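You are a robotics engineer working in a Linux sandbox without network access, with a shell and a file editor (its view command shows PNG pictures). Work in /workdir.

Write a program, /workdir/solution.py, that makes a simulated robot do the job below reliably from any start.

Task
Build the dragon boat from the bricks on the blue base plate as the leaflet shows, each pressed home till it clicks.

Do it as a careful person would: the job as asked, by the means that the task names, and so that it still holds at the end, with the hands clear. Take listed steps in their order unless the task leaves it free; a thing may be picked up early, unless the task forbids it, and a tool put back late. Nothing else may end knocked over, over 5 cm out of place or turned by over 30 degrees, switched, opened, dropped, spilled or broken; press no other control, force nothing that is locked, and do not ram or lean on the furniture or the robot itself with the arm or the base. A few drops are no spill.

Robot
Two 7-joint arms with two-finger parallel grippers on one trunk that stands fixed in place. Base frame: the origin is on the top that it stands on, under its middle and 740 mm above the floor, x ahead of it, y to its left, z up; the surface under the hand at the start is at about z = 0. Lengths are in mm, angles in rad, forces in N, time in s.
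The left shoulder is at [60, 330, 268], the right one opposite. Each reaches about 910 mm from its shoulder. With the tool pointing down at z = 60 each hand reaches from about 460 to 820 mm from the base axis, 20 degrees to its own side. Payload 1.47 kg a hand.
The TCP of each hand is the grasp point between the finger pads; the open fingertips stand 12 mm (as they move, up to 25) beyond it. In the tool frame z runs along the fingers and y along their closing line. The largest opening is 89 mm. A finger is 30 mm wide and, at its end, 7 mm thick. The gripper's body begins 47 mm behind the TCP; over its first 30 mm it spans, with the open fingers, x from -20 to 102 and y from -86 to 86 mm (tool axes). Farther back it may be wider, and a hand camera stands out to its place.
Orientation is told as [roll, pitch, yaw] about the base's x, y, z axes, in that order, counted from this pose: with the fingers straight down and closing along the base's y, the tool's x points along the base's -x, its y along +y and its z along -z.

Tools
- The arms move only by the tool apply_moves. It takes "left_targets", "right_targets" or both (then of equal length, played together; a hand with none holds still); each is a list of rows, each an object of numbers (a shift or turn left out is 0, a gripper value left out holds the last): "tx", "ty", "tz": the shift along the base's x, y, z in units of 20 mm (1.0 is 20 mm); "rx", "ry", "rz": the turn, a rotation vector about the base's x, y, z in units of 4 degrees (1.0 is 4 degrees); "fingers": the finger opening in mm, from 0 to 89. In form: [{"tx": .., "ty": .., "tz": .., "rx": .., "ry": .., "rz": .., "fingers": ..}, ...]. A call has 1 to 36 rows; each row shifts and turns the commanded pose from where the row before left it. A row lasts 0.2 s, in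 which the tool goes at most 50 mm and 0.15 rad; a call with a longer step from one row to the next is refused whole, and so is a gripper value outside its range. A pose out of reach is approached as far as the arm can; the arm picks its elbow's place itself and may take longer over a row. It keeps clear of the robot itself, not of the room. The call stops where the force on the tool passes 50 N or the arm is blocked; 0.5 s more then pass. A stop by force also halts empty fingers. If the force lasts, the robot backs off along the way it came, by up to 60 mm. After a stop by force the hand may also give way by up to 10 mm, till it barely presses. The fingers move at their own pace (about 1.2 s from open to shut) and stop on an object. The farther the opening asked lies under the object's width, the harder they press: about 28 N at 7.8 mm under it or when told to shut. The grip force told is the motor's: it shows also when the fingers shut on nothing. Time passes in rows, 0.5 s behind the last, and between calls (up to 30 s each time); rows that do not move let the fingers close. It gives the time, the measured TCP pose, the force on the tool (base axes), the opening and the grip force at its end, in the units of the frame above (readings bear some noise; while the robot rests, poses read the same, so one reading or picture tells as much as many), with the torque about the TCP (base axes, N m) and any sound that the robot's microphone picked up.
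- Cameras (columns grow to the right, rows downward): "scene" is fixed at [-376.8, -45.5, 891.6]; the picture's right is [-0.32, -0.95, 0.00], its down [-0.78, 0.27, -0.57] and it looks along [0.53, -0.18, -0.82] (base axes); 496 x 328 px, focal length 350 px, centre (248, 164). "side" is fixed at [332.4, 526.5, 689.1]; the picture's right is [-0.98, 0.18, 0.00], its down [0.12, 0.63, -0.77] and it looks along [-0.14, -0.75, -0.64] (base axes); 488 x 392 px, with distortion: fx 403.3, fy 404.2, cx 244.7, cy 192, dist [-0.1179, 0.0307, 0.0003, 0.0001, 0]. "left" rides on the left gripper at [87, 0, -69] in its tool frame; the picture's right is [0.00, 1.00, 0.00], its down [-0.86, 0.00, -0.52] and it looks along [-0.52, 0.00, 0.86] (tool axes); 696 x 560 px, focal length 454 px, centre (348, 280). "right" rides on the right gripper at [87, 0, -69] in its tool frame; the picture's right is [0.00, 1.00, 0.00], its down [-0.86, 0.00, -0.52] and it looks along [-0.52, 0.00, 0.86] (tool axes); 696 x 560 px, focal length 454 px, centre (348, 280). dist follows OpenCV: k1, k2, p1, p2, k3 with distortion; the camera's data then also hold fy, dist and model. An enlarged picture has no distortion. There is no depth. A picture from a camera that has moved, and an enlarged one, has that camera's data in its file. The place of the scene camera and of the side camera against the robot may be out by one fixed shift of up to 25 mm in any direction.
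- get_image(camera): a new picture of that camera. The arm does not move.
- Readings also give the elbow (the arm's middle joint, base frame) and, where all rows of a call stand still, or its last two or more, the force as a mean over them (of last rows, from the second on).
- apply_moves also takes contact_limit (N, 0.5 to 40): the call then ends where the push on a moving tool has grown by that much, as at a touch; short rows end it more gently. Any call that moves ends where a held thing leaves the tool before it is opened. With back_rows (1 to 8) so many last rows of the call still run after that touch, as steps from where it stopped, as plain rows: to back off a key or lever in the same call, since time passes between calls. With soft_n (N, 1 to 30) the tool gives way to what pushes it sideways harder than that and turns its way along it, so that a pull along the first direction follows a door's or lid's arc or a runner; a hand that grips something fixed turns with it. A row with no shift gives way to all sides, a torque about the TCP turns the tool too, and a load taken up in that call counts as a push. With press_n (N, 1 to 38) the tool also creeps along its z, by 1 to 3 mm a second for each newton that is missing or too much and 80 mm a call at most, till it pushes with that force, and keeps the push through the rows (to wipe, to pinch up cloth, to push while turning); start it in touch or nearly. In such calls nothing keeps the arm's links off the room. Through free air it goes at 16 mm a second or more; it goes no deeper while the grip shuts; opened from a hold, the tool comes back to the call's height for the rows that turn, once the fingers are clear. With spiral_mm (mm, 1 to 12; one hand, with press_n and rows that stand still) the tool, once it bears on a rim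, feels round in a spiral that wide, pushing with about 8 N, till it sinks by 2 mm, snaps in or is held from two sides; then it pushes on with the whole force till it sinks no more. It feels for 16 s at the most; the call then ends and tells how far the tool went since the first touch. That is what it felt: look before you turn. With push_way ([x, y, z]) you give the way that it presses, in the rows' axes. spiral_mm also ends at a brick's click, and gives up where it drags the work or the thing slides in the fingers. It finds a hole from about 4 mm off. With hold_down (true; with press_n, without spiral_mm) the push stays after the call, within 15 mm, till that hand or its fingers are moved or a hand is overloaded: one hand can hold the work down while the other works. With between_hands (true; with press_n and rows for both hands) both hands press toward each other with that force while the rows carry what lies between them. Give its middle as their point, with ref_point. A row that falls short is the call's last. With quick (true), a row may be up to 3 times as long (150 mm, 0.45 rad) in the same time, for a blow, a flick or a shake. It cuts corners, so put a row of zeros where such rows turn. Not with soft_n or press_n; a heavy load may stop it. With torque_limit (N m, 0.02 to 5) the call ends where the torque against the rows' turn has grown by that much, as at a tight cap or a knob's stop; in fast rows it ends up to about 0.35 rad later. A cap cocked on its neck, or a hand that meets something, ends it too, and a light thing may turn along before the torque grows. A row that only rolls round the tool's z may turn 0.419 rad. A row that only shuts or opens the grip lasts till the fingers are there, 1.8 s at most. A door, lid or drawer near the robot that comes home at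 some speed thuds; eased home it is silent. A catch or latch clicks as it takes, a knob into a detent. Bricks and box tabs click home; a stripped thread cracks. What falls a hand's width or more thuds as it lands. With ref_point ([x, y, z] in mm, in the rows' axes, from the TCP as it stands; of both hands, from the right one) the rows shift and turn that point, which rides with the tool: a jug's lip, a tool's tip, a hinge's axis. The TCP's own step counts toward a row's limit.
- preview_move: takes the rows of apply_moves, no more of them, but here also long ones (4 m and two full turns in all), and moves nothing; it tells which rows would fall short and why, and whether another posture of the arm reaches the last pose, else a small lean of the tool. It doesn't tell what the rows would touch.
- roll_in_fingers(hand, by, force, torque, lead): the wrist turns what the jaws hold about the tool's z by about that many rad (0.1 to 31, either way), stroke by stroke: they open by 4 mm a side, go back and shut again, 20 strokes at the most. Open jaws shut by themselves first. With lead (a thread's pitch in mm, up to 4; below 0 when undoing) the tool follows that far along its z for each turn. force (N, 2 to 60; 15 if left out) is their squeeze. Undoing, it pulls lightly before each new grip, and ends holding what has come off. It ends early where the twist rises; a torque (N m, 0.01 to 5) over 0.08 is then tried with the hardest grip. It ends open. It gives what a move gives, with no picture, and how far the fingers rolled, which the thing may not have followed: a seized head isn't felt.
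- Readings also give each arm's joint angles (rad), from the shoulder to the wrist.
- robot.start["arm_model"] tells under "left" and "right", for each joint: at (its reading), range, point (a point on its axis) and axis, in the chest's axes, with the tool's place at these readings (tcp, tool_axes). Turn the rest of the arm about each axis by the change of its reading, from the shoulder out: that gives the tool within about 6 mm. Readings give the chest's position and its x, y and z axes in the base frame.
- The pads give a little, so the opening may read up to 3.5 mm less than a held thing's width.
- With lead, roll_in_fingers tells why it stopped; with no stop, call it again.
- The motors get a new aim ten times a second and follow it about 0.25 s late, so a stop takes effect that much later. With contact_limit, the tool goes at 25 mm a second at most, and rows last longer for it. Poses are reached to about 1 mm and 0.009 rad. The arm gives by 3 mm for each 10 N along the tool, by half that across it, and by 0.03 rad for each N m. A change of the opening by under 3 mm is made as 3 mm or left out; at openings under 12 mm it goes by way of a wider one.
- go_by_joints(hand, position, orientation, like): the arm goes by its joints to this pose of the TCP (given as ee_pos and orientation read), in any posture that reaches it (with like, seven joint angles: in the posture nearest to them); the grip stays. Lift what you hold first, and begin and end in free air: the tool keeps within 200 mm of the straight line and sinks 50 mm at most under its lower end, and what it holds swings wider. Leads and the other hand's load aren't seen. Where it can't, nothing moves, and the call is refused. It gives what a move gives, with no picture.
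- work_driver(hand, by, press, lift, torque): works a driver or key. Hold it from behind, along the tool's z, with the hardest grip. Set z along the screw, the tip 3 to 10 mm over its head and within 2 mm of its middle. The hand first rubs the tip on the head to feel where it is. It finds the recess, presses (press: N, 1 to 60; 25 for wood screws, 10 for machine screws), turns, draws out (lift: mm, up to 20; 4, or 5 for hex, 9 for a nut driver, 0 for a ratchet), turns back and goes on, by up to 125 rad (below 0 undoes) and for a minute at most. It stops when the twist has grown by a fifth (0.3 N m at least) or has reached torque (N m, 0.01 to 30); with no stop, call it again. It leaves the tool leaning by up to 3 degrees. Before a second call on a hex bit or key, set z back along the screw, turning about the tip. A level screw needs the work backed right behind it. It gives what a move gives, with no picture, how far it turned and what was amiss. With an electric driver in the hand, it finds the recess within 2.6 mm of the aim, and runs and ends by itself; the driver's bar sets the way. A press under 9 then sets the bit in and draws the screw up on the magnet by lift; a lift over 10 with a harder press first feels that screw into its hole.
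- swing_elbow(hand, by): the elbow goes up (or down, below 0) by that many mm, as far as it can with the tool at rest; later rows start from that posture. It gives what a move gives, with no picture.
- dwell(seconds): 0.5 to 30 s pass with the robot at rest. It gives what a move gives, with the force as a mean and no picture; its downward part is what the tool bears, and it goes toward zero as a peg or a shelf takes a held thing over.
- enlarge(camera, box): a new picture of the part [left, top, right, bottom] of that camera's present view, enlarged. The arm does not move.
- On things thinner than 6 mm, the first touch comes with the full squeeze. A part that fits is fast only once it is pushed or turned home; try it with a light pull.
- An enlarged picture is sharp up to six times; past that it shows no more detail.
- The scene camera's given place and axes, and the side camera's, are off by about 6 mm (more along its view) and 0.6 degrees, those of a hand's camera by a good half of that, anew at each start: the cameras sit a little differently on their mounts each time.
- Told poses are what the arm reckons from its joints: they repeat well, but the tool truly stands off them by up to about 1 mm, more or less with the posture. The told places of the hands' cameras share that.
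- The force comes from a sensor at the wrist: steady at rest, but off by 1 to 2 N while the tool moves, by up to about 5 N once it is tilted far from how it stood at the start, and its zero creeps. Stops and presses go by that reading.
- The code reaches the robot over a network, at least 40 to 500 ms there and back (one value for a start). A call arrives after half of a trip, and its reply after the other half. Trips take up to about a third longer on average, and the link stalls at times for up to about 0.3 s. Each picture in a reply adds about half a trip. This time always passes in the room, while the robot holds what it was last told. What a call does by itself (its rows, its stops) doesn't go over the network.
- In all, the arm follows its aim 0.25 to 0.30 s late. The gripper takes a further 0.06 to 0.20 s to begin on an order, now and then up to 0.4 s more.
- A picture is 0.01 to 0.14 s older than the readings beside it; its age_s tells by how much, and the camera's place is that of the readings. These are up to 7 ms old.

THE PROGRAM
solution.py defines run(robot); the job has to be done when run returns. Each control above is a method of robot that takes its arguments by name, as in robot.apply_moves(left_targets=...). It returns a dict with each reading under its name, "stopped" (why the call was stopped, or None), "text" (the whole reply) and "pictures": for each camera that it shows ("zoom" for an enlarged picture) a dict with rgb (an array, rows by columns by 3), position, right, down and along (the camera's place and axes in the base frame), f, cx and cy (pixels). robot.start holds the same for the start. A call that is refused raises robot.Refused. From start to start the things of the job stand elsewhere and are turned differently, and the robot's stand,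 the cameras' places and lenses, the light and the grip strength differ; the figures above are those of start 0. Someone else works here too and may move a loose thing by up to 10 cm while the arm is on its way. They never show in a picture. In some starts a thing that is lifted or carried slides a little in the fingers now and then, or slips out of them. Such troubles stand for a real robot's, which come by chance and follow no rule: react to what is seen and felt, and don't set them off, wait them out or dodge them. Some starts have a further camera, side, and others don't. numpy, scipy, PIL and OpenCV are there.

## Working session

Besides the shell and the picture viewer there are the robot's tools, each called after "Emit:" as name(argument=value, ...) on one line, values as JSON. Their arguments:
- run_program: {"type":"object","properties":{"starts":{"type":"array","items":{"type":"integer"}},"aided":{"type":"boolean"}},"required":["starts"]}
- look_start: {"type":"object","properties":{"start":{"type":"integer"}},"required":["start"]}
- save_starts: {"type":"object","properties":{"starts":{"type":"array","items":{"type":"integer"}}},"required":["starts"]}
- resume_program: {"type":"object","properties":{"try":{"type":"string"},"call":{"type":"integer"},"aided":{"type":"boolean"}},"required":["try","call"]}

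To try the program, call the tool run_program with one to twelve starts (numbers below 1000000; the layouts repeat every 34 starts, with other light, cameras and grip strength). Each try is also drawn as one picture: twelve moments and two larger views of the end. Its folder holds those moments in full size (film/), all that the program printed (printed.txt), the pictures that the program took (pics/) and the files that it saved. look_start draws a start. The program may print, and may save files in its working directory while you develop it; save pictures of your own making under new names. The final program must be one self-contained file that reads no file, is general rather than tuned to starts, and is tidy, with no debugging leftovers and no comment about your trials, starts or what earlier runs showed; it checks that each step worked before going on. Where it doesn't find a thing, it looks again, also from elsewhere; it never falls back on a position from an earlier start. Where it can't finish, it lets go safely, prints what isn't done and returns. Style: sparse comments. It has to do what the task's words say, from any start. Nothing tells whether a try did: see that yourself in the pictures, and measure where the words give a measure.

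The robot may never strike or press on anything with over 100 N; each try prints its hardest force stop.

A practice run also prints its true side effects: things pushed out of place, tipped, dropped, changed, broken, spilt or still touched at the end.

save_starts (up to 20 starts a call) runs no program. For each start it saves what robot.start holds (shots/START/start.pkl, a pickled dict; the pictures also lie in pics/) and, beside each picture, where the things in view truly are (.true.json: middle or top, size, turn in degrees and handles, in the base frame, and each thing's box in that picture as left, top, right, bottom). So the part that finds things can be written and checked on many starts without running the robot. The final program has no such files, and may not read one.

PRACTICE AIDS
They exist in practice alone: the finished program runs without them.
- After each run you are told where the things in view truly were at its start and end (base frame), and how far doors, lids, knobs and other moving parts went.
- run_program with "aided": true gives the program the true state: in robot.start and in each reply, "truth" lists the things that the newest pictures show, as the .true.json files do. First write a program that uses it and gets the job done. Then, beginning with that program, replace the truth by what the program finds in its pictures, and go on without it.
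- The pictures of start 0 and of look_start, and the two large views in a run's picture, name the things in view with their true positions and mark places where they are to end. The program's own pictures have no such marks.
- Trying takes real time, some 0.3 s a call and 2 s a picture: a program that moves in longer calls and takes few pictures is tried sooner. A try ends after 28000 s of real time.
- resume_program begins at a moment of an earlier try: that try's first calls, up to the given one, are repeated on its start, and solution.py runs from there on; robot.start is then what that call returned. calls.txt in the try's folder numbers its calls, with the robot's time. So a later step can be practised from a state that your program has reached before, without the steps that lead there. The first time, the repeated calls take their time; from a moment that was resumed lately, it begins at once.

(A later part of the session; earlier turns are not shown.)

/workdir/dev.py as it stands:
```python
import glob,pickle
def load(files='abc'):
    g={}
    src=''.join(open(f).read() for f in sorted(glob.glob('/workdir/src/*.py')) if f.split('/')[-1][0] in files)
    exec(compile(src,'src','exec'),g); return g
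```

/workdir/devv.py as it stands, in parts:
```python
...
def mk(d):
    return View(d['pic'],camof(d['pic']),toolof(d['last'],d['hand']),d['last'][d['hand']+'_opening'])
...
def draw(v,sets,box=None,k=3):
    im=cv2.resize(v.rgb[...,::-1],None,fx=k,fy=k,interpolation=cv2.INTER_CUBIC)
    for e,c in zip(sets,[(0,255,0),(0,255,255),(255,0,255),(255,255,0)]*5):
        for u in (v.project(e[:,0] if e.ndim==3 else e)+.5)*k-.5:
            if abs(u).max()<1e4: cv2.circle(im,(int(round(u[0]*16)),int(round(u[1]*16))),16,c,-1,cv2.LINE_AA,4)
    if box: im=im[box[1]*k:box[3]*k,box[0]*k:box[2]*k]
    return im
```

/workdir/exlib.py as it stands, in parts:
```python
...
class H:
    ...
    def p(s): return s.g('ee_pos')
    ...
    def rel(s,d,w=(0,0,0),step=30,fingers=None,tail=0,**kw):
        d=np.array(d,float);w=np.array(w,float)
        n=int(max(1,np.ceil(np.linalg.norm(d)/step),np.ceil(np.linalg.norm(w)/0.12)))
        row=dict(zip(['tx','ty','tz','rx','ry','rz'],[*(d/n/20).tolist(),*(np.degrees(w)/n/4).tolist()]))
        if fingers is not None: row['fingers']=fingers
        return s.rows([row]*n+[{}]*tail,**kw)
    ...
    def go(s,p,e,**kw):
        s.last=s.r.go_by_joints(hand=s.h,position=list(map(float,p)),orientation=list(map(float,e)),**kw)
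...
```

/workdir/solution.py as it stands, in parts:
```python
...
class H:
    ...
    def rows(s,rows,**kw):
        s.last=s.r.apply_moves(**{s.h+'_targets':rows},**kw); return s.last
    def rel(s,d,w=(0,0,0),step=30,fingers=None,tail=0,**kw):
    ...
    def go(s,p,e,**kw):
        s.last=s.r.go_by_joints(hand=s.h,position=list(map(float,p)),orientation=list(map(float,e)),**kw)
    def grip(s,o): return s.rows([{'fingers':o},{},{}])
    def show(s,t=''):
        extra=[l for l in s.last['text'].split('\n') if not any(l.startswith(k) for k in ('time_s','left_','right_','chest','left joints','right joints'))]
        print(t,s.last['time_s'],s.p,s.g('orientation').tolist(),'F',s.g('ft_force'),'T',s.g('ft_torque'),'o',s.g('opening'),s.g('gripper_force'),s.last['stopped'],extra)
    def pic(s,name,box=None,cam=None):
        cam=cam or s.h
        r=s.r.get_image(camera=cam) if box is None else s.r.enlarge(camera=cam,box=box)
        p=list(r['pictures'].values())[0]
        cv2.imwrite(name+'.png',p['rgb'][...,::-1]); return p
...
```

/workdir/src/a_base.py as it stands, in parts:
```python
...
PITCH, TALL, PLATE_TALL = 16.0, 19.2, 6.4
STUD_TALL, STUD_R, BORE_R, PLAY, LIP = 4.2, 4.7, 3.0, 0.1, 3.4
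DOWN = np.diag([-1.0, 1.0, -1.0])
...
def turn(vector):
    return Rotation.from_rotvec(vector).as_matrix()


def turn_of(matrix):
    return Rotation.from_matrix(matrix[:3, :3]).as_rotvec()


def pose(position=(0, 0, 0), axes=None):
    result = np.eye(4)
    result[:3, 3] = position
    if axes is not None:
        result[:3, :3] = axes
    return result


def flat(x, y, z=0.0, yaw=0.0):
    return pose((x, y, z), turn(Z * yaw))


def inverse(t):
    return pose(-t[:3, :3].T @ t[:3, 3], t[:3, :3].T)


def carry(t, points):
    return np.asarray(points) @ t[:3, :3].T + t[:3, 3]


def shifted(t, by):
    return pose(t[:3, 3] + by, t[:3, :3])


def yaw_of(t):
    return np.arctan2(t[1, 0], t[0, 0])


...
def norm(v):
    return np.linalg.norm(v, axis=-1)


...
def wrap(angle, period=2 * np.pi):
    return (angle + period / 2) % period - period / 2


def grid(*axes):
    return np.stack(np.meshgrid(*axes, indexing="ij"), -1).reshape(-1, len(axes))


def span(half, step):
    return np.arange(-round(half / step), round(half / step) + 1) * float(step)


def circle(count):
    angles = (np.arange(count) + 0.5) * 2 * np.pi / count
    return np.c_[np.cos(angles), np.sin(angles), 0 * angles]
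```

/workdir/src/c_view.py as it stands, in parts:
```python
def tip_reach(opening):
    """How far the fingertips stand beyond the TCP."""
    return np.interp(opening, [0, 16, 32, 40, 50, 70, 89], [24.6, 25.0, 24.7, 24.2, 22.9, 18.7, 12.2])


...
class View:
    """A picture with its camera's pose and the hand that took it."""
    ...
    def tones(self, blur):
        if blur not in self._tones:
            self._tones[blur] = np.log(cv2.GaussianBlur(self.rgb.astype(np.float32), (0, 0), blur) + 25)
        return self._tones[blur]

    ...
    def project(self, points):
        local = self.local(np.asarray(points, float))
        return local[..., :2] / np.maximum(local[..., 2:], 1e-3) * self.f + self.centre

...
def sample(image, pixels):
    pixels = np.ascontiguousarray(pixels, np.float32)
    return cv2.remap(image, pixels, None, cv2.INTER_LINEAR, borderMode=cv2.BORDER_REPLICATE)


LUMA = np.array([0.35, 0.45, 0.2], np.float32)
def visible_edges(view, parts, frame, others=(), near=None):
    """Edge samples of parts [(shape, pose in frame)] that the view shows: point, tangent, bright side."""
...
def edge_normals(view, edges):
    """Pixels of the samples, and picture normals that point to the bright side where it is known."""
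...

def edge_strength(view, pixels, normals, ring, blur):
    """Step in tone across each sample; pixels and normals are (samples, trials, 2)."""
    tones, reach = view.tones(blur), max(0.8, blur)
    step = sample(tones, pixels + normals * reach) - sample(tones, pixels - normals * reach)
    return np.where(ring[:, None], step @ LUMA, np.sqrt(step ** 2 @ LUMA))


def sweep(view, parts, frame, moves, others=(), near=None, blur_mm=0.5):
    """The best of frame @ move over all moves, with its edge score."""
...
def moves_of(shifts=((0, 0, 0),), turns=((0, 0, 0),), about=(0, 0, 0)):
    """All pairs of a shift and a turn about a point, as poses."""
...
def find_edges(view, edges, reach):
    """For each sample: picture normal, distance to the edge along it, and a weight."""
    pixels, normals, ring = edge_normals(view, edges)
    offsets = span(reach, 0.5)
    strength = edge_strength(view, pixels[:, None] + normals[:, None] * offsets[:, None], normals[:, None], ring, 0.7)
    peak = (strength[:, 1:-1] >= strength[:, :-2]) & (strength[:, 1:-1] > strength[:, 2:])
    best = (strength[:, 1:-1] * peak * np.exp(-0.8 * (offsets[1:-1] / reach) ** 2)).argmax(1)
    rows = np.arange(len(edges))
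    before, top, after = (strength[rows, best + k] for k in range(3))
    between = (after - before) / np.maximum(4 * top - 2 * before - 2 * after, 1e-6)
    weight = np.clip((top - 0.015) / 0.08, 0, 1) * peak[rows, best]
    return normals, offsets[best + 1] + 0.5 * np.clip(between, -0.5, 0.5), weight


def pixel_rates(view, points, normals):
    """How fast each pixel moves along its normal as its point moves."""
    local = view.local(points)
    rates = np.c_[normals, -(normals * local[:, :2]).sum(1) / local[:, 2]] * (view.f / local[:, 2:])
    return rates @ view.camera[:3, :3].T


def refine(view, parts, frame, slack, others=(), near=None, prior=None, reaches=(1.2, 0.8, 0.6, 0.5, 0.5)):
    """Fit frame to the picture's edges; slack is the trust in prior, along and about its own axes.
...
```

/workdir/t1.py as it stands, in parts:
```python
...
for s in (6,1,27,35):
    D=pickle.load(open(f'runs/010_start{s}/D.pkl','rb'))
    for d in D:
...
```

View /workdir/pics/a.png

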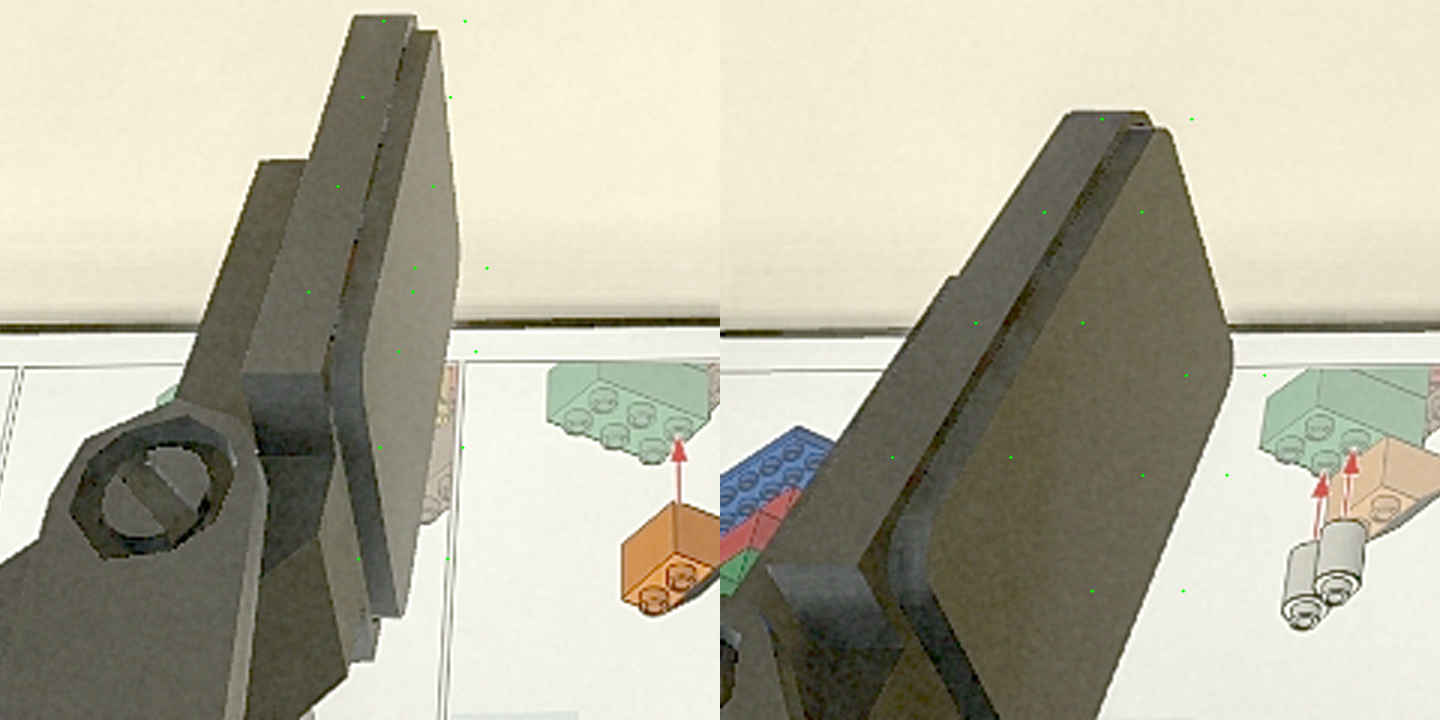

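```bash
cd /workdir; python3 - <<'E'
import re
s=open('src/c_view.py').read()
s=s.replace("return np.interp(opening, [0, 16, 32, 40, 50, 70, 89], [24.6, 25.0, 24.7, 24.2, 22.9, 18.7, 12.2])","return np.sqrt(55.0 ** 2 - (opening / 2 - 9) ** 2) - 30.0")
s=s.replace("self._tones[blur] = np.log(cv2.GaussianBlur(self.rgb.astype(np.float32), (0, 0), blur) + 25)","self._tones[blur] = cv2.GaussianBlur(self.rgb.astype(np.float32), (0, 0), blur)")
s=s.replace('''    step = sample(tones, pixels + normals * reach) - sample(tones, pixels - normals * reach)
    return np.where(ring[:, None], step @ LUMA, np.sqrt(step ** 2 @ LUMA))''','''    ahead, behind = sample(tones, pixels + normals * reach), sample(tones, pixels - normals * reach)
    level = (ahead + behind) @ LUMA / 2 + 25
    step = np.where(ring[:, None], (ahead - behind) @ LUMA, np.sqrt((ahead - behind) ** 2 @ LUMA))
    return step / (level.mean(1, keepdims=True) if one_level else level)''')
s=s.replace("def edge_strength(view, pixels, normals, ring, blur):","def edge_strength(view, pixels, normals, ring, blur, one_level=False):")
s=s.replace('''    strength = edge_strength(view, pixels[:, None] + normals[:, None] * offsets[:, None], normals[:, None], ring, 0.7)
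''','''    trials = pixels[:, None] + normals[:, None] * offsets[:, None]
    strength = edge_strength(view, trials, normals[:, None], ring, 0.7, one_level=True)
''')
open('src/c_view.py','w').write(s)
E
python3 t1.py | head -14; cat > t3.py <<'E'
from devv import *
def fedges(o,g):
    t=tip_reach(o);i=o/2;E=[]
    for s in (1,-1):
        for z in np.linspace(3,11,6): E.append(([16,s*(i+g[0]),t-z],Z,s*Y))
        for y in np.linspace(3.2,6.2,6): E.append(([16,s*(i+y),t+g[1]],Y,Z))
        if o>25:
            for x in np.linspace(-10,10,6): E.append(([x,s*(i+g[4]),t+g[2]],X,-s*Y))
            for z in np.linspace(5,25,6): E.append(([g[3],s*(i+g[4]),t-z],Z,-s*Y))
    return np.array(E,float)
def world(v,E): return np.stack([carry(v.tool,E[:,0]),E[:,1]@v.tool[:3,:3].T,E[:,2]@v.tool[:3,:3].T],1)
g0=np.array([7.5,-.7,-1,-15,0.]);obs=[];plates=[];k=0
for s in (6,1,27,35):
    D=pickle.load(open(f'runs/010_start{s}/D.pkl','rb'))
    for h in ('left','right'):
        for d in D:
            if d['hand']!=h: continue
            v=mk(d)
            if d['tag'].startswith('fing'):
                E=world(v,fedges(v.opening,g0));px,n,r=edge_normals(v,E)
                off=grid(span(30,1),span(30,1));st=np.tanh(edge_strength(v,px[:,None]+off,n[:,None],r,2.)/.4).mean(0);b=off[st.argmax()]
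                v.centre+=b;n,m,w=find_edges(v,E,8);px=v.project(E[:,0])+n*m[:,None];v.centre-=b
                obs.append((k,v,px,n,w))
            elif d['tag']=='plate':
                t=d['truth'][0];F=flat(*t['centre'][:2],0,np.radians(t['yaw']));parts=[(PLATE,np.eye(4))]
                F,_=sweep(v,parts,F,moves_of(grid(span(7,.7),span(7,.7),span(4,2))));F,_,_=refine(v,parts,F,[9,9,9,.05,.05,.1],reaches=(1.2,1.2,.8,.8,.6,.5,.5))
                plates.append((k,v,F))
        k+=1
def cam(v,c):
    M=inverse(v.tool)@v.camera
    return v.tool@pose(M[:3,3]+c[:3],turn(c[3:]/200)@M[:3,:3])
def res(x,useplate=1):
    g=x[:5];C=x[5:53].reshape(8,6);P=x[53:].reshape(4,3);r=[]
    for k,v,px,n,w in obs:
        c0=v.camera;v.camera=cam(v,C[k]);v.eye=v.camera[:3,3]
        r.append(((v.project(world(v,fedges(v.opening,g))[:,0])-px)*n).sum(1)*w*.7);v.camera=c0
    for k,v,F in plates:
        G=cam(v,C[k])@inverse(v.camera)@F;p=P[k//2]
        r.append(useplate*np.r_[(G[:3,3]-[p[0],p[1],0])/.5,turn_of(G@inverse(flat(0,0,0,p[2])))/.003])
    r.append(C.ravel()/3)
    return np.concatenate(r)
x=np.r_[g0,np.zeros(48),np.array([[*F[:2,3],yaw_of(F)] for k,v,F in plates[::6]]).ravel()]
S=least_squares(res,x,loss='soft_l1',f_scale=.5);print(S.x[:5]);print(S.x[5:53].reshape(8,6));r=res(S.x);print('fing rms',np.median(abs(r[:-48-144]))/.7*1.48);print((r[-48-144:-48].reshape(-1,6)*[.5,.5,.5,.17,.17,.17])[:12])
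g=S.x[:5]
S2=least_squares(lambda c:res(np.r_[g,c,S.x[53:]],0),S.x[5:53],loss='soft_l1',f_scale=.5);print(S2.x.reshape(8,6)-S.x[5:53].reshape(8,6))
print(S.x[53:].reshape(4,3))
E
python3 t3.py
```

```text
6 l plate        0 0.64 0.92 1724 [-0.36  2.67  2.55] [0.17 0.1 ] 0.1 out 0.08 in -0.12 sd 0.41 t0.12
6 l plate        0 0.94 0.91 1990 [-1.53  1.65  3.5 ] [-0.    0.34] 0.1 out 0.07 in -0.12 sd 0.42 t0.13
6 l plate        0 0.91 0.90 1749 [-1.5   0.71  2.85] [-0.29  0.48] 0.1 out 0.08 in -0.12 sd 0.44 t0.11
6 l red two-by-f 0 0.89 0.81 517 [-0.78  1.48  2.7 ] [0.44 0.17] 0.5 out 0.05 in -0.14 sd 0.50 t0.05
6 l brown one-by 0 0.64 0.72 418 [-1.15  1.14  3.22] [ 0.71 -0.19] -0.6 out 0.01 in -0.17 sd 0.46 t0.07
6 l white round  0 0.79 0.79 113 [-2.49  0.84  3.81] [-0.74  1.38] 0.0 out 0.05 in -0.19 sd 0.51 t0.03
6 l white round  0 0.80 0.84 114 [-2.27  1.4   4.01] [-0.09  0.7 ] 0.2 out 0.02 in -0.28 sd 0.49 t0.03
6 r plate        0 0.65 0.96 1685 [-2.24  5.8   3.09] [-0.04  0.11] 0.1 out 0.11 in -0.03 sd 0.32 t0.11
6 r plate        0 0.96 0.94 1994 [-5.06  2.01  3.29] [-0.17  0.15] 0.1 out 0.10 in -0.03 sd 0.35 t0.12
6 r plate        0 0.91 0.95 1710 [-3.73 -2.91  3.  ] [-0.24 -0.02] 0.1 out 0.10 in -0.04 sd 0.33 t0.10
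6 r red two-by-t 0 0.72 0.90 402 [-4.85  1.38  2.49] [ 0.27 -0.15] 0.2 out 0.09 in -0.03 sd 0.38 t0.07
6 r yellow round 0 0.75 0.87 247 [-5.28  1.19  3.32] [-0.26  0.7 ] -0.2 out 0.04 in -0.11 sd 0.39 t0.05
6 r green two-by 0 0.68 0.79 218 [-4.15  1.27  1.53] [ 0.59 -0.16] 0.2 out 0.02 in -0.06 sd 0.36 t0.11
6 r green two-by 0 0.76 0.96 393 [-4.91  1.02  2.31] [-0.16 -0.03] -0.4 out 0.07 in -0.07 sd 0.33 t0.07
[  6.71  -3.02  -1.52 -14.76   0.03]
[[-1.54 -0.85  3.39  0.62 -0.46 -0.39]
 [-4.73 -1.51  2.78  0.12 -0.84 -0.62]
 [-2.26 -1.76  0.41  0.    0.39  0.25]
 [ 0.94  0.01 -3.01  0.01 -0.38 -0.12]
 [-0.47  2.42 -2.97 -0.25  0.57 -0.1 ]
 [ 2.04  0.14 -0.64 -0.63 -0.48  0.28]
 [-3.64  3.38 -3.24  0.02 -0.6   0.54]
 [ 2.39  1.55 -0.58 -0.53 -0.76  0.88]]
fing rms 0.3499130923677405
[[-0.51 -0.15 -0.71 -0.04  0.01 -0.02]
 [ 0.03 -0.15  0.24  0.03  0.09 -0.01]
 [ 0.3   0.89 -0.41  0.11  0.27 -0.04]
 [-0.37  0.1   0.56 -0.17 -0.02  0.02]
 [-0.    0.01  0.76 -0.05 -0.03  0.04]
 [ 0.4  -0.09  0.48  0.   -0.04  0.01]
 [-0.82 -0.19 -0.57  0.    0.04 -0.03]
 [ 0.27 -0.35  0.28 -0.01  0.02  0.06]
 [ 0.55 -0.01  0.34 -0.02  0.19  0.05]
 [-0.46 -0.09 -0.47 -0.12  0.09 -0.03]
 [ 0.13  0.4  -0.56 -0.01  0.05 -0.01]
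 [-0.07  0.93 -0.51 -0.01  0.12 -0.03]]
[[ 0.46 -0.06  0.61 -0.21 -1.32  0.04]
 [ 2.88  0.31  2.67  1.05 -7.14 -0.47]
 [-0.52  0.09 -0.55  0.21  1.34  0.  ]
 [-0.14  0.41 -0.07  0.48  0.27  0.42]
 [-0.09 -0.25 -0.17 -0.27  0.29 -0.27]
 [-0.88  0.4  -1.    0.51  2.32  0.4 ]
 [ 1.1  -0.73  1.13 -0.96 -2.73 -0.68]
 [-0.32  0.   -0.38 -0.12  0.86  0.11]]
[[287.36  25.55  -1.55]
 [303.16  54.39  -1.57]
 [299.68 148.28  -1.58]
 [303.68  54.58  -1.57]]
```

```bash
cd /workdir
cat > e4.py <<'E'
def run(robot):
    L=H(robot,'left');O=[]
    L.go([380,200,100],[0,0,0.3])
    for d in ([.2,0,0],[0,.2,0],[0,0,.2],[-.2,0,0]):
        for i in range(22): L.rel(d);O.append([*d,0,*L.p,*L.g('orientation')])
    for i in range(14): L.rel([0,0,0],[0,0,.002]);O.append([0,0,0,.002,*L.p,*L.g('orientation')])
    for i in range(14): L.rel([0,0,0],[.002,0,0]);O.append([0,0,0,.002,*L.p,*L.g('orientation')])
    for i in range(12): L.go([380+.25*i,200,100],[0,0,0.3]);O.append([0,0,0,0,*L.p,*L.g('orientation')])
    np.save('O.npy',O)
E
cat exlib.py e4.py > solution.py
```

```text
(no output)
```

Emit:
run_program(starts=[6], aided=true)

```text
start 6: the program ran to its end; ended at 116 s after 129 calls; force stops 0; side effects: none; picture: runs/011_start6/film.png
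truly, at the start (base frame, mm): blue base plate middle [287.0, 25.0, 5.0], turned -89.0 degrees; red two-by-four brick middle [134.0, 100.0, 12.0], turned -145.0 degrees; red two-by-four brick middle [273.0, 251.0, 12.0], turned -100.0 degrees; red two-by-three brick middle [319.0, -152.0, 12.0], turned 121.0 degrees; red two-by-three brick middle [175.0, 408.0, 12.0], turned 84.0 degrees; yellow round brick middle [352.0, -251.0, 12.0], turned -23.0 degrees; brown one-by-six brick middle [153.0, -155.0, 12.0], turned -54.0 degrees; brown one-by-six brick middle [244.0, 183.0, 12.0], turned -1.0 degrees; green two-by-two sloped brick middle [325.0, -322.0, 12.0], turned 135.0 degrees; green two-by-two brick middle [226.0, -302.0, 12.0], turned 128.0 degrees; green two-by-three brick middle [232.0, -199.0, 12.0], turned -18.0 degrees; orange two-by-two sloped brick middle [177.0, -422.0, 12.0], turned -153.0 degrees; white round brick middle [334.0, 191.0, 12.0], turned -92.0 degrees; white round brick middle [199.0, 145.0, 12.0], turned -84.0 degrees; leaflet middle [537.0, -17.0, 133.0], turned -89.0 degrees
truly, at the end (base frame, mm): blue base plate middle [287.0, 25.0, 5.0], turned -89.0 degrees; red two-by-four brick middle [134.0, 100.0, 12.0], turned -145.0 degrees; red two-by-four brick middle [273.0, 251.0, 12.0], turned -100.0 degrees; red two-by-three brick middle [319.0, -152.0, 12.0], turned 121.0 degrees; red two-by-three brick middle [175.0, 408.0, 12.0], turned 84.0 degrees; yellow round brick middle [352.0, -251.0, 12.0], turned -23.0 degrees; brown one-by-six brick middle [153.0, -155.0, 12.0], turned -54.0 degrees; brown one-by-six brick middle [244.0, 183.0, 12.0], turned -1.0 degrees; green two-by-two sloped brick middle [325.0, -322.0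, 12.0], turned 135.0 degrees; green two-by-two brick middle [226.0, -302.0, 12.0], turned 128.0 degrees; green two-by-three brick middle [232.0, -199.0, 12.0], turned -18.0 degrees; orange two-by-two sloped brick middle [177.0, -422.0, 12.0], turned -153.0 degrees; white round brick middle [334.0, 191.0, 12.0], turned -92.0 degrees; white round brick middle [199.0, 145.0, 12.0], turned -84.0 degrees; leaflet middle [537.0, -17.0, 133.0], turned -89.0 degrees
```

```bash
cd /workdir; python3 - <<'E'
import numpy as np
O=np.load('runs/011_start6/O.npy')
for k in range(4): print(k,' '.join('(%.1f %.1f %.1f)'%tuple(o[4:7]-[380,200,100]) for o in O[k*22:k*22+22]))
print(O[88:102,9]);print(O[102:116,7]);print(' '.join('(%.1f %.1f %.1f)'%tuple(o[4:7]-[380,200,100]) for o in O[116:]))
E
```

```text
0 (0.1 0.0 -0.1) (0.1 0.0 -0.2) (0.0 0.0 -0.2) (0.6 0.9 -0.3) (0.6 0.8 -0.3) (1.4 -0.4 -0.2) (1.3 -0.3 -0.3) (1.3 -0.3 -0.2) (1.3 -0.3 -0.2) (1.3 -0.3 -0.2) (2.3 0.5 -0.3) (2.2 0.4 -0.4) (2.9 -0.4 -0.2) (2.8 -0.3 -0.3) (2.8 -0.3 -0.3) (2.8 -0.3 -0.3) (3.5 0.4 -0.5) (3.4 0.4 -0.5) (3.4 0.3 -0.5) (3.4 0.4 -0.5) (4.5 -0.5 -0.5) (4.4 -0.4 -0.5)
1 (4.4 -0.4 -0.5) (5.1 0.3 -0.7) (5.0 0.2 -0.7) (4.2 1.0 -0.3) (4.3 0.9 -0.3) (4.3 0.9 -0.3) (4.3 0.9 -0.3) (4.3 0.9 -0.3) (4.6 2.4 0.4) (4.5 2.3 0.3) (4.5 2.3 0.3) (4.5 2.3 0.3) (4.5 2.3 0.3) (4.5 2.3 0.3) (4.5 2.3 0.3) (4.6 3.9 0.5) (4.5 3.8 0.5) (4.5 3.8 0.5) (4.5 3.8 0.5) (4.5 3.8 0.5) (4.5 3.8 0.5) (4.5 3.8 0.5)
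2 (4.5 3.8 0.5) (4.5 3.8 0.5) (4.5 3.8 0.5) (4.5 3.8 0.5) (4.5 3.8 0.5) (3.8 4.7 1.3) (3.9 4.6 1.4) (3.9 4.6 1.4) (3.9 4.6 1.4) (3.9 4.6 1.4) (4.2 4.5 2.4) (4.1 4.5 2.3) (4.1 4.5 2.3) (4.1 4.5 2.3) (3.8 4.6 3.2) (3.8 4.6 3.2) (3.8 4.6 3.2) (3.8 4.6 3.2) (3.8 4.6 3.2) (3.9 4.6 4.2) (3.9 4.6 4.2) (3.9 4.6 4.2)
3 (3.9 4.6 4.2) (3.9 4.6 4.2) (3.9 4.6 4.2) (3.9 4.6 4.2) (3.9 4.6 4.2) (3.3 4.0 4.1) (3.4 4.1 4.1) (3.3 4.1 4.1) (2.7 5.1 4.1) (2.7 5.1 4.2) (2.7 5.1 4.2) (1.8 4.2 4.1) (1.9 4.2 4.2) (1.9 4.2 4.1) (1.9 4.2 4.1) (1.9 4.2 4.1) (1.1 5.0 4.0) (1.1 4.9 4.0) (0.5 4.2 4.0) (0.6 4.3 4.1) (0.6 4.3 4.1) (0.6 4.3 4.0)
[0.297 0.305 0.305 0.305 0.305 0.314 0.314 0.314 0.314 0.314 0.323 0.323
 0.323 0.323]
[-0.003  0.005  0.005  0.005  0.005  0.009  0.009  0.016  0.016  0.016
  0.016  0.016  0.028  0.028]
(0.3 0.4 0.7) (0.2 0.5 0.7) (0.3 0.5 0.7) (0.3 0.5 0.7) (1.0 -0.7 -0.4) (0.9 -0.6 -0.4) (1.7 0.3 0.6) (1.6 0.3 0.4) (1.6 0.2 0.5) (1.6 0.2 0.5) (3.2 0.0 0.5) (3.1 0.1 0.4)
```

```bash
cd /workdir
sed -i 's/STUD_TALL, STUD_R, BORE_R, PLAY, LIP = 4.2, 4.7, 3.0, 0.1, 3.4/STUD_TALL, STUD_R, BORE_R, PLAY, LIP = 4.2, 4.65, 2.95, 0.1, 3.4/' src/a_base.py
cat > src/f_arm.py <<'E'
def finger_edges(opening):
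    """Samples of the fingers' outline in the tool frame: point, tangent, bright side."""
    tip, inner = tip_reach(opening), opening / 2
    rows = []
    for side in (1, -1):
        rows += [((16, side * (inner + 6.7), tip - z), Z, side * Y) for z in np.linspace(4, 11, 8)]
        rows += [((16, side * (inner + y), tip - 3.0), Y, Z) for y in np.linspace(3.2, 6, 8)]
        rows += [((x, side * inner, tip - 1.5), X, -side * Y) for x in np.linspace(-10, 10, 8)]
        rows += [((-14.75, side * inner, tip - z), Z, -side * Y) for z in np.linspace(5, 22, 8)]
    return np.array(rows, float)


def fit_mount(shots, mount):
    """The camera's pose in the tool frame, from pictures of the fingers, and how well it fits."""
    def views_from(camera):
        return [View(picture, camera, np.eye(4), opening) for picture, opening in shots]

    outlines = [finger_edges(opening) for _, opening in shots]
    shifts = grid(span(9, 0.6), span(9, 0.6), span(9, 1.5)) @ mount[:3, :3].T
    scores = 0
    for view, edges in zip(views_from(mount), outlines):
        _, normals, ring = edge_normals(view, edges)
        pixels = view.project(edges[:, :1] - shifts)
        scores = scores + np.tanh(edge_strength(view, pixels, normals[:, None], ring, 2.0) / 0.5).mean(0)
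    fitted = shifted(mount, shifts[scores.argmax()])
    stiffness = np.diag(1 / np.array([6, 6, 6, 0.002, 0.002, 0.002]) ** 2)
    for reach in (6, 4, 3, 2, 2):
        jacobian, misses, weight = [], [], []
        for view, edges in zip(views_from(fitted), outlines):
            normals, miss, trust = find_edges(view, edges, reach)
            rates = pixel_rates(view, edges[:, 0], normals)
            jacobian.append(-np.c_[rates, np.cross(edges[:, 0] - view.eye, rates)])
            misses.append(miss)
            weight.append(trust)
        jacobian, misses, weight = map(np.concatenate, (jacobian, misses, weight))
        weighted = jacobian.T * weight / (1 + (2 * misses / reach) ** 2)
        drift = np.r_[fitted[:3, 3] - mount[:3, 3], turn_of(fitted @ inverse(mount))]
        step = np.linalg.solve(weighted @ jacobian + stiffness, weighted @ misses - stiffness @ drift)
        fitted = pose(fitted[:3, 3] + step[:3], turn(step[3:]) @ fitted[:3, :3])
    return fitted, float(((weight > 0.3) & (np.abs(misses) < 1.2)).mean())


def camera_of(picture):
    axes = np.c_[picture["right"], picture["down"], picture["along"]]
    return pose(picture["position"], Rotation.from_matrix(axes).as_matrix())


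class Arm:
    """One arm with its gripper and camera; readings are shared by both arms."""

    def __init__(self, robot, side, readings):
        self.robot, self.side, self.readings = robot, side, readings
        self.aim = self.tool
        self.told_mount = self.mount = None

    def read(self, name):
        return np.array(self.readings[f"{self.side}_{name}"], float)

    @property
    def tool(self):
        return pose(self.read("ee_pos"), Rotation.from_euler("xyz", self.read("orientation")).as_matrix() @ DOWN)

    @property
    def opening(self):
        return float(self.read("opening"))

    @property
    def joints(self):
        return self.read("joint angles")

    def call(self, name, **arguments):
        reply = getattr(self.robot, name)(**arguments)
        self.readings.update({key: value for key, value in reply.items() if key != "pictures"})
        return reply

    def play(self, rows, **options):
        reply = self.call("apply_moves", **{f"{self.side}_targets": rows}, **options)
        if reply["stopped"] or "press_n" in options:
            self.aim = self.tool
        return reply

    def rows_to(self, start, goal, step=30.0, swing=0.13):
        shift, spin = goal[:3, 3] - start[:3, 3], turn_of(goal @ inverse(start))
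        count = int(max(1, np.ceil(norm(shift) / step), np.ceil(norm(spin) / swing)))
        values = np.r_[shift / 20, np.degrees(spin) / 4] / count
        return [dict(zip(("tx", "ty", "tz", "rx", "ry", "rz"), values.tolist())) for _ in range(count)]

    def move(self, goal, step=30.0, fingers=None, **options):
        """Go straight to a pose of the tool."""
        rows = self.rows_to(self.aim, goal, step)
        if fingers is not None:
            rows[0]["fingers"] = float(fingers)
        self.aim = goal
        for first in range(0, len(rows), 36):
            reply = self.play(rows[first:first + 36], **options)
            if reply["stopped"]:
                break
        return reply

    def grip(self, opening):
        return self.play([{"fingers": float(opening)}, {}])

    def look(self, around=None):
        """A picture from the hand; with points given, enlarged to hold them."""
        if around is None:
            picture = self.call("get_image", camera=self.side)["pictures"][self.side]
        else:
            pixels = self.view_from(self.tool).project(around)
            size = self.blank["rgb"].shape[1::-1]
            half = np.minimum(np.maximum(np.ptp(pixels, axis=0), 110), size) / 2
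            middle = np.clip((pixels.min(0) + pixels.max(0)) / 2, half, size - half)
            box = np.r_[middle - half, middle + half].astype(int).tolist()
            picture = self.call("enlarge", camera=self.side, box=box)["pictures"]["zoom"]
        if self.mount is None:
            self.told_mount = self.mount = inverse(self.tool) @ camera_of(picture)
            self.blank = picture
        tool = camera_of(picture) @ inverse(self.told_mount)
        return View(picture, tool @ self.mount, tool, self.opening)

    def view_from(self, tool, opening=None):
        """The geometry of a picture that would be taken at a pose of the tool."""
        return View(self.blank, tool @ self.mount, tool, self.opening if opening is None else opening)

    def calibrate(self):
        """Find how the camera truly sits, from the look of the fingers."""
        shots = []
        for opening in (89, 45):
            self.play([{"fingers": opening}, {}, {}, {}])
            view = self.look()
            shots.append(({"rgb": view.rgb, "f": view.f, "cx": view.centre[0] + 0.5, "cy": view.centre[1] + 0.5},
                          view.opening))
        fitted, agreement = fit_mount(shots, self.told_mount)
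        if agreement > 0.7:
            self.mount = fitted
        return agreement > 0.7


E
cat > x5.py <<'E'
np.set_printoptions(precision=2,suppress=True,linewidth=200)
def near(T,name,p):
    return min([t for t in T if name in t['name']],key=lambda t:np.linalg.norm(np.array(t['centre'][:2])-p[:2]))
def go(A,T):
    A.call('go_by_joints',hand=A.side,position=T[:3,3].tolist(),orientation=Rotation.from_matrix(T[:3,:3]@DOWN).as_euler('xyz').tolist());A.aim=T
def down(x,y,z,a): return flat(x,y,z,a)@pose(axes=DOWN)
def extra(r): return [l[:90] for l in r['text'].split('\n') if not l.startswith(('time_s','left','right','chest','stopped in'))]
def show(A,t,r=None): print(t,A.tool[:3,3],'F',A.read('ft_force'),'T',A.read('ft_torque'),A.opening,extra(r) if r else '')
I=np.eye(4)
def fit(v,parts,F,others=(),r=3,slack=[9,9,9,.05,.05,.1],near=None):
    F,sc=sweep(v,parts,F,moves_of(grid(span(r,.5),span(r,.5),span(r,1.))),others,near)
    return refine(v,parts,F,slack,others,near,reaches=(1.2,1.,.8,.6,.5,.5))
def vec(T): return np.r_[T[:3,3],np.degrees(turn_of(T))]
class X1:
    def __init__(s,robot,side):
        s.rd=dict(robot.start);s.robot=robot;s.A=A=Arm(robot,side,s.rd);s.O=O=Arm(robot,'right' if side=='left' else 'left',s.rd)
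        s.T=robot.start['truth'];pl=near(s.T,'plate',np.zeros(2));s.P=flat(*pl['centre'][:2],0,np.radians(pl['yaw']));s.built=[(PLATE,I)];s.n=0
    def setup(s,A):
        sg=1 if A.side=='left' else -1
        go(A,down(330,sg*400,150,0));print(A.calibrate(),vec(inverse(A.told_mount)@A.mount))
    def save(s,v,tag):
        import pickle
        s.n+=1;pickle.dump(dict(rgb=v.rgb,f=v.f,centre=v.centre,camera=v.camera,tool=v.tool,opening=v.opening,P=s.P,held=getattr(s,'held',None),tag=tag),open(f'v{s.n:03d}.pkl','wb'))
    def pick(s,name,key,q,G):
        A=s.A;b=near(s.T,name,np.array(q));s.sh=sh=SHAPES[key];a=np.radians(b['yaw'])
        B=flat(*b['centre'][:2],0,a)
        go(A,shifted(down(*b['centre'][:2],0,wrap(a,np.pi)),Z*90));A.grip(60)
        v=A.look(carry(B,sh.outline*1.3))
        if sh.form=='slope': B=max((sweep(v,[(sh,I)],B@flat(0,0,0,k*np.pi/2),moves_of(grid(span(2,.5),span(2,.5),[0]))) for k in range(4)),key=lambda r:r[1])[0]
        B,ag,n=fit(v,[(sh,I)],B,slack=[9,9,1,.003,.003,.1]);print(key,vec(B),ag)
        opts=[B@flat(0,0,0,k*2*np.pi/sh.symmetry) for k in range(sh.symmetry)]
        B=min(opts,key=lambda B:abs(wrap(yaw_of(B@G@pose(axes=DOWN)))));B=flat(*B[:2,3],0,yaw_of(B))
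        go(A,shifted(B@G,Z*50));A.move(B@G,fingers=sh.half[1]*2+16);A.grip(0);s.held=inverse(A.tool)@B;show(A,'grip');A.move(shifted(A.aim,Z*(60+19*s.lv)))
    def measure(s,at,tag=''):
        A=s.A;H=A.tool@s.held
        v=A.look(np.r_[carry(H,s.sh.outline),carry(s.P@at,s.sh.outline*[1,1,0]+0),carry(s.P@at,grid([-45,45],[-45,45],[0]))])
        H=v.tool@s.held
        H,a1,n1=fit(v,[(s.sh,I)],H,r=2,slack=[5,5,5,.01,.05,.01]);s.held=inverse(v.tool)@H
        s.P,a2,n2=fit(v,s.built,s.P,[(s.sh,H)],slack=[5,5,5,.01,.01,.05]);s.save(v,tag)
        s.tool=v.tool;e=inverse(s.P@at)@H;print('  ',tag,'err',vec(e),f'{a1:.2f} {a2:.2f}','held',s.held[:3,3],'P',s.P[:3,3]);return e
    def align(s,at,off,tol=.3):
        A=s.A;goal=s.P@at@pose(off)@inverse(s.held);best=None;aim=goal
        for i in range(8):
            A.move(aim);e=goal[:3,3]-A.tool[:3,3]
            if best is None or norm(e[:2])<best[0]: best=norm(e[:2]),aim
            if norm(e[:2])<tol: return
            aim=shifted(goal,np.r_[.6*circle(7)[i%7][:2],0])
        A.move(best[1])
def slot(c,r,lv,yaw=0): return flat((c-5.5)*16,(r-2.5)*16,PLATE_TALL+lv*TALL,yaw)
E
cat > e5.py <<'E'
def run(robot):
    s=X1(robot,'left');A=s.A;go(s.O,down(330,-330,300,0));s.setup(A);s.lv=0
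    s.pick('two-by-four','red two-by-four',[273,251],down(0,0,32,0))
    at=slot(3.5,2.5,0)
    go(A,shifted(s.P@at@inverse(s.held),Z*40));A.move(shifted(A.aim,-Z*30));s.measure(at)
    for off in ([0,0],[.6,0],[1.2,0],[-1,0],[0,.7],[0,-1.3],[1.8,0],[0,0]):
        s.align(at,[*off,6]);s.measure(at,f'hover{off}')
        r=A.move(shifted(A.aim,-Z*10),step=1,contact_limit=3);show(A,'touch',r);s.measure(at,'touch')
        if off!=[0,0] or s.n<5: A.move(shifted(A.aim,Z*6));s.measure(at,'up')
    for i in range(14):
        r=A.move(shifted(A.aim,-Z*1.1));r2=A.play([{},{}]);show(A,'push',r);print(extra(r2),end='')
        if 'click' in r['text']+r2['text']: print(r['text']);break
    s.measure(at,'end');A.grip(50);A.move(shifted(A.aim,Z*20));s.held=inverse(A.tool)@s.P@at;s.measure(at,'free')
E
cat src/[abcf]*.py x5.py e5.py > solution.py
```

```text
(no output)
```

Emit:
run_program(starts=[6], aided=true)

```text
start 6: the program ran to its end; ended at 133 s after 141 calls; force stops 0; side effects: none; picture: runs/012_start6/film.png
truly, at the start (base frame, mm): blue base plate middle [287.0, 25.0, 5.0], turned -89.0 degrees; red two-by-four brick middle [134.0, 100.0, 12.0], turned -145.0 degrees; red two-by-four brick middle [273.0, 251.0, 12.0], turned -100.0 degrees; red two-by-three brick middle [319.0, -152.0, 12.0], turned 121.0 degrees; red two-by-three brick middle [175.0, 408.0, 12.0], turned 84.0 degrees; yellow round brick middle [352.0, -251.0, 12.0], turned -23.0 degrees; brown one-by-six brick middle [153.0, -155.0, 12.0], turned -54.0 degrees; brown one-by-six brick middle [244.0, 183.0, 12.0], turned -1.0 degrees; green two-by-two sloped brick middle [325.0, -322.0, 12.0], turned 135.0 degrees; green two-by-two brick middle [226.0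, -302.0, 12.0], turned 128.0 degrees; green two-by-three brick middle [232.0, -199.0, 12.0], turned -18.0 degrees; orange two-by-two sloped brick middle [177.0, -422.0, 12.0], turned -153.0 degrees; white round brick middle [334.0, 191.0, 12.0], turned -92.0 degrees; white round brick middle [199.0, 145.0, 12.0], turned -84.0 degrees; leaflet middle [537.0, -17.0, 133.0], turned -89.0 degrees
truly, at the end (base frame, mm): blue base plate middle [285.0, 25.0, 5.0], turned -89.0 degrees; red two-by-four brick middle [134.0, 100.0, 12.0], turned -145.0 degrees; red two-by-four brick middle [284.0, 57.0, 18.0], turned 91.0 degrees; red two-by-three brick middle [319.0, -152.0, 12.0], turned 121.0 degrees; red two-by-three brick middle [175.0, 408.0, 12.0], turned 84.0 degrees; yellow round brick middle [352.0, -251.0, 12.0], turned -23.0 degrees; brown one-by-six brick middle [153.0, -155.0, 12.0], turned -54.0 degrees; brown one-by-six brick middle [244.0, 183.0, 12.0], turned -1.0 degrees; green two-by-two sloped brick middle [325.0, -322.0, 12.0], turned 135.0 degrees; green two-by-two brick middle [226.0, -302.0, 12.0], turned 128.0 degrees; green two-by-three brick middle [232.0, -199.0, 12.0], turned -18.0 degrees; orange two-by-two sloped brick middle [177.0, -422.0, 12.0], turned -153.0 degrees; white round brick middle [334.0, 191.0, 12.0], turned -92.0 degrees; white round brick middle [199.0, 145.0, 12.0], turned -84.0 degrees; leaflet middle [537.0, -17.0, 133.0], turned -89.0 degrees
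.26]
   hover[1.8, 0] err [ 0.48 -0.07  3.18 -0.36  0.12 -0.12] 0.91 0.76 held [ 0.79 -0.01 32.3 ] P [283.99  25.65   8.26]
touch [283.6  56.3  41.3] F [ 0.  -0.1  0.4] T [-0.01  0.    0.  ] 31.5 []
   touch err [ 2.72  0.04 -2.67 -0.07  1.12  0.65] 0.92 0.15 held [ 0.82  0.05 32.29] P [283.17  27.77   5.92]
   up err [ 0.44 -0.02  3.21  0.14 -0.09 -0.03] 0.93 0.73 held [ 0.81 -0.01 32.28] P [283.49  25.6    5.3 ]
   hover[0, 0] err [ 0.45 -0.03  3.19  0.08 -0.1  -0.04] 0.91 0.72 held [ 0.81  0.01 32.3 ] P [282.82  26.69   8.11]
touch [283.3  56.3  41.3] F [0.1 0.1 0.2] T [ 0.01  0.01 -0.02] 31.5 []
   touch err [ 0.41  0.05  3.2   0.31 -0.06  0.09] 0.92 0.75 held [ 0.84  0.03 32.26] P [283.23  25.6   -0.48]
push [283.   56.8  41.2] F [-0.5  0.1  3.3] T [-0.05  0.   -0.01] 31.5 []
[]push [283.1  56.7  41.2] F [-1.2  0.8  5.9] T [-0.05  0.04 -0.02] 31.5 []
[]push [283.1  56.7  41. ] F [-1.9  1.3  8.3] T [-0.01  0.09 -0.01] 31.5 []
[]push [283.3  56.7  40.9] F [-2.9  1.7 11.2] T [0.02 0.1  0.02] 31.5 []
[]push [283.5  56.5  40.8] F [-3.6  2.4 13.8] T [ 0.02  0.12 -0.02] 31.5 []
[]push [283.5  56.5  40.8] F [-3.3  1.6 15.8] T [ 0.03  0.13 -0.03] 31.5 []
[]push [283.5  56.7  40.6] F [-4.   2.2 18.4] T [ 0.02  0.17 -0.03] 31.5 []
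[]push [283.8  56.5  38.9] F [-3.9  1.8 17.3] T [ 0.08  0.13 -0.02] 31.5 []
[]push [283.9  56.4  38.9] F [-4.4  2.1 19. ] T [ 0.08  0.16 -0.02] 31.5 []
[]push [284.2  56.4  37.9] F [-3.7  2.6 18.9] T [-0.17  0.25 -0.09] 31.5 ['heard: click']
[]time_s: 127.3
left_ee_pos: [284.0, 56.5, 38.0]
left_orientation: [0.0, -0.002, -1.544]
left_ft_force: [-3.9, 2.4, 19.1]
left_ft_torque: [-0.03, 0.29, -0.04]
left_opening: 31.5
left_gripper_force: 28.0
left_joint angles: [-0.661, -0.909, 1.627, 2.564, 1.21, 1.004, 1.639]
left_elbow: [-91.9, 146.1, 446.0]
right_ee_pos: [330.9, -328.8, 299.8]
right_orientation: [-0.002, 0.002, 0.0]
right_ft_force: [0.2, 0.1, -0.3]
right_ft_torque: [-0.02, 0.02, -0.01]
right_opening: 88.8
right_gripper_force: 0.0
right_joint angles: [1.066, -1.021, -0.649, 2.405, -0.543, 1.644, -2.496]
right_elbow: [-22.9, -545.0, 457.1]
left joints allow a turn about the tool's z of: [5.411, -0.873]
chest position: [-0.0, -0.0, 267.8]
chest axes: [[1.0, 0.0, 0.0002], [0.0, 1.0, 0.0], [-0.0002, 0.0, 1.0]]
heard: click
   end err [ 0.49  0.01 -0.27 -0.06 -0.29  0.01] 0.94 0.73 held [ 0.76 -0.01 32.19] P [284.14  25.69  -0.57]
   free err [ 0.51  0.05 -0.37  0.08 -0.26  0.01] 0.93 0.81 held [-0.16  0.85 44.59] P [284.33  25.54  -0.43]
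```

```bash
cd /workdir; head -36 runs/012_start6/printed.txt | cut -c1-130; cat >> devv.py <<'E'
def ld(f):
    d=pickle.load(open(f,'rb'))
    return View(dict(rgb=d['rgb'],f=d['f'],cx=d['centre'][0]+.5,cy=d['centre'][1]+.5),d['camera'],d['tool'],d['opening']),d
E
cat > t4.py <<'E'
from devv import *
ims=[]
for n in (2,3):
    v,d=ld(f'runs/012_start6/v{n:03d}.pkl');H=v.tool@d['held'];sh=SHAPES['red two-by-four']
    ims.append(draw(v,[visible_edges(v,[(sh,np.eye(4))],H),visible_edges(v,[(PLATE,np.eye(4))],d['P'],[(sh,H)])],k=1))
cv2.imwrite('pics/a.png',np.hstack(ims))
E
python3 t4.py
```

```text
True [-0.94 -0.02  4.1   0.02 -0.05 -0.22]
red two-by-four [273.38 252.84  -1.62   0.17   0.16 -99.43] 0.7256461232604374
grip [273.  253.   31.8] F [-0.2  0.1  0.4] T [ 0.02 -0.01  0.  ] 31.5 
    err [-0.34 -0.16 10.2   0.16 -0.24 -0.35] 0.91 0.69 held [ 0.81  0.01 32.3 ] P [286.64  25.61  -0.65]
   hover[0, 0] err [ 0.38 -1.    6.44  0.15 -0.23  0.15] 0.91 0.72 held [ 0.78  0.01 32.33] P [286.51  25.43  -0.79]
touch [286.   55.9  42. ] F [ 0.3 -0.1  0.3] T [ 0.    0.04 -0.01] 31.5 []
   touch err [ 0.73 -0.7   3.89  0.33 -0.31  0.23] 0.92 0.77 held [ 0.8   0.03 32.31] P [286.37  25.63  -0.7 ]
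   up err [ 0.22 -0.99  9.78  0.02 -0.17  0.11] 0.92 0.73 held [ 0.83  0.01 32.3 ] P [286.79  25.48  -0.56]
   hover[0.6, 0] err [ 0.13 -1.13  5.48 -0.34  0.09 -0.46] 0.91 0.77 held [ 0.78  0.01 32.32] P [286.57  25.42  -0.59]
touch [286.2  56.1  42.1] F [-0.3  0.   0.4] T [ 0.   -0.01 -0.01] 31.5 []
   touch err [ 0.27 -0.72  4.16 -0.31  0.1  -0.45] 0.93 0.75 held [ 0.8   0.03 32.31] P [286.77  25.54  -0.53]
   up err [-0.07 -1.83 10.24 -0.26  0.14 -0.34] 0.93 0.74 held [ 0.79  0.02 32.31] P [286.55  25.58  -0.85]
   hover[1.2, 0] err [ 1.21 -1.04  5.51 -0.05 -0.3   0.04] 0.92 0.77 held [ 0.77  0.04 32.32] P [286.64  25.4   -0.72]
touch [286.   55.5  42.1] F [0.  0.  0.3] T [0.01 0.   0.  ] 31.5 []
   touch err [ 1.27 -0.95  4.02  0.03 -0.21  0.1 ] 0.92 0.76 held [ 0.8   0.02 32.3 ] P [286.56  25.38  -0.7 ]
   up err [ 0.99 -1.   10.01  0.03 -0.13  0.15] 0.91 0.73 held [ 0.83  0.01 32.29] P [286.69  25.12  -0.65]
   hover[-1, 0] err [-0.55 -0.89  5.63  0.37  0.12  0.06] 0.93 0.77 held [ 0.78  0.01 32.33] P [286.67  25.45  -0.74]
touch [285.9  56.8  42.2] F [-0.2  0.3  0.8] T [-0.03  0.01 -0.01] 31.5 []
   touch err [-0.55 -0.96  4.26  0.26  0.12 -0.01] 0.93 0.76 held [ 0.8   0.01 32.29] P [287.09  25.52  -0.67]
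   up err [-0.6  -0.9  10.04  0.53  0.12  0.14] 0.92 0.74 held [ 0.78  0.   32.32] P [286.7   25.02  -0.65]
   hover[0, 0.7] err [ 0.19 -0.46  5.99  0.16 -0.22  0.1 ] 0.92 0.74 held [ 0.8   0.02 32.29] P [286.94  25.2   -0.58]
touch [286.7  56.4  41.3] F [ 0.1 -0.2  0.2] T [-0.02  0.01  0.  ] 31.5 []
   touch err [ 0.45  0.01  3.17  0.16 -0.29 -0.01] 0.93 0.74 held [ 0.82  0.01 32.29] P [286.81  25.35  -0.77]
   up err [ 0.5  -0.04  3.13  0.07 -0.29 -0.07] 0.93 0.73 held [ 0.78 -0.01 32.31] P [286.47  26.04   4.99]
   hover[0, -1.3] err [ 0.44  0.05  3.19  0.3  -0.25  0.11] 0.91 0.78 held [ 0.79  0.01 32.3 ] P [283.91  27.35   7.34]
touch [284.9  57.8  41.3] F [-0.2 -0.2  0.3] T [-0.01 -0.01  0.01] 31.5 []
   touch err [0.4  0.01 3.27 0.01 0.22 0.08] 0.92 0.74 held [ 0.82  0.03 32.29] P [284.78  27.52  -0.65]
   up err [ 0.45 -0.03  3.22 -0.22  0.18 -0.02] 0.91 0.72 held [ 0.8   0.01 32.3 ] P [284.17  27.16   5.26]
   hover[1.8, 0] err [ 0.48 -0.07  3.18 -0.36  0.12 -0.12] 0.91 0.76 held [ 0.79 -0.01 32.3 ] P [283.99  25.65   8.26]
touch [283.6  56.3  41.3] F [ 0.  -0.1  0.4] T [-0.01  0.    0.  ] 31.5 []
   touch err [ 2.72  0.04 -2.67 -0.07  1.12  0.65] 0.92 0.15 held [ 0.82  0.05 32.29] P [283.17  27.77   5.92]
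   up err [ 0.44 -0.02  3.21  0.14 -0.09 -0.03] 0.93 0.73 held [ 0.81 -0.01 32.28] P [283.49  25.6    5.3 ]
   hover[0, 0] err [ 0.45 -0.03  3.19  0.08 -0.1  -0.04] 0.91 0.72 held [ 0.81  0.01 32.3 ] P [282.82  26.69   8.11]
touch [283.3  56.3  41.3] F [0.1 0.1 0.2] T [ 0.01  0.01 -0.02] 31.5 []
   touch err [ 0.41  0.05  3.2   0.31 -0.06  0.09] 0.92 0.75 held [ 0.84  0.03 32.26] P [283.23  25.6   -0.48]
push [283.   56.8  41.2] F [-0.5  0.1  3.3] T [-0.05  0.   -0.01] 31.5 []
```

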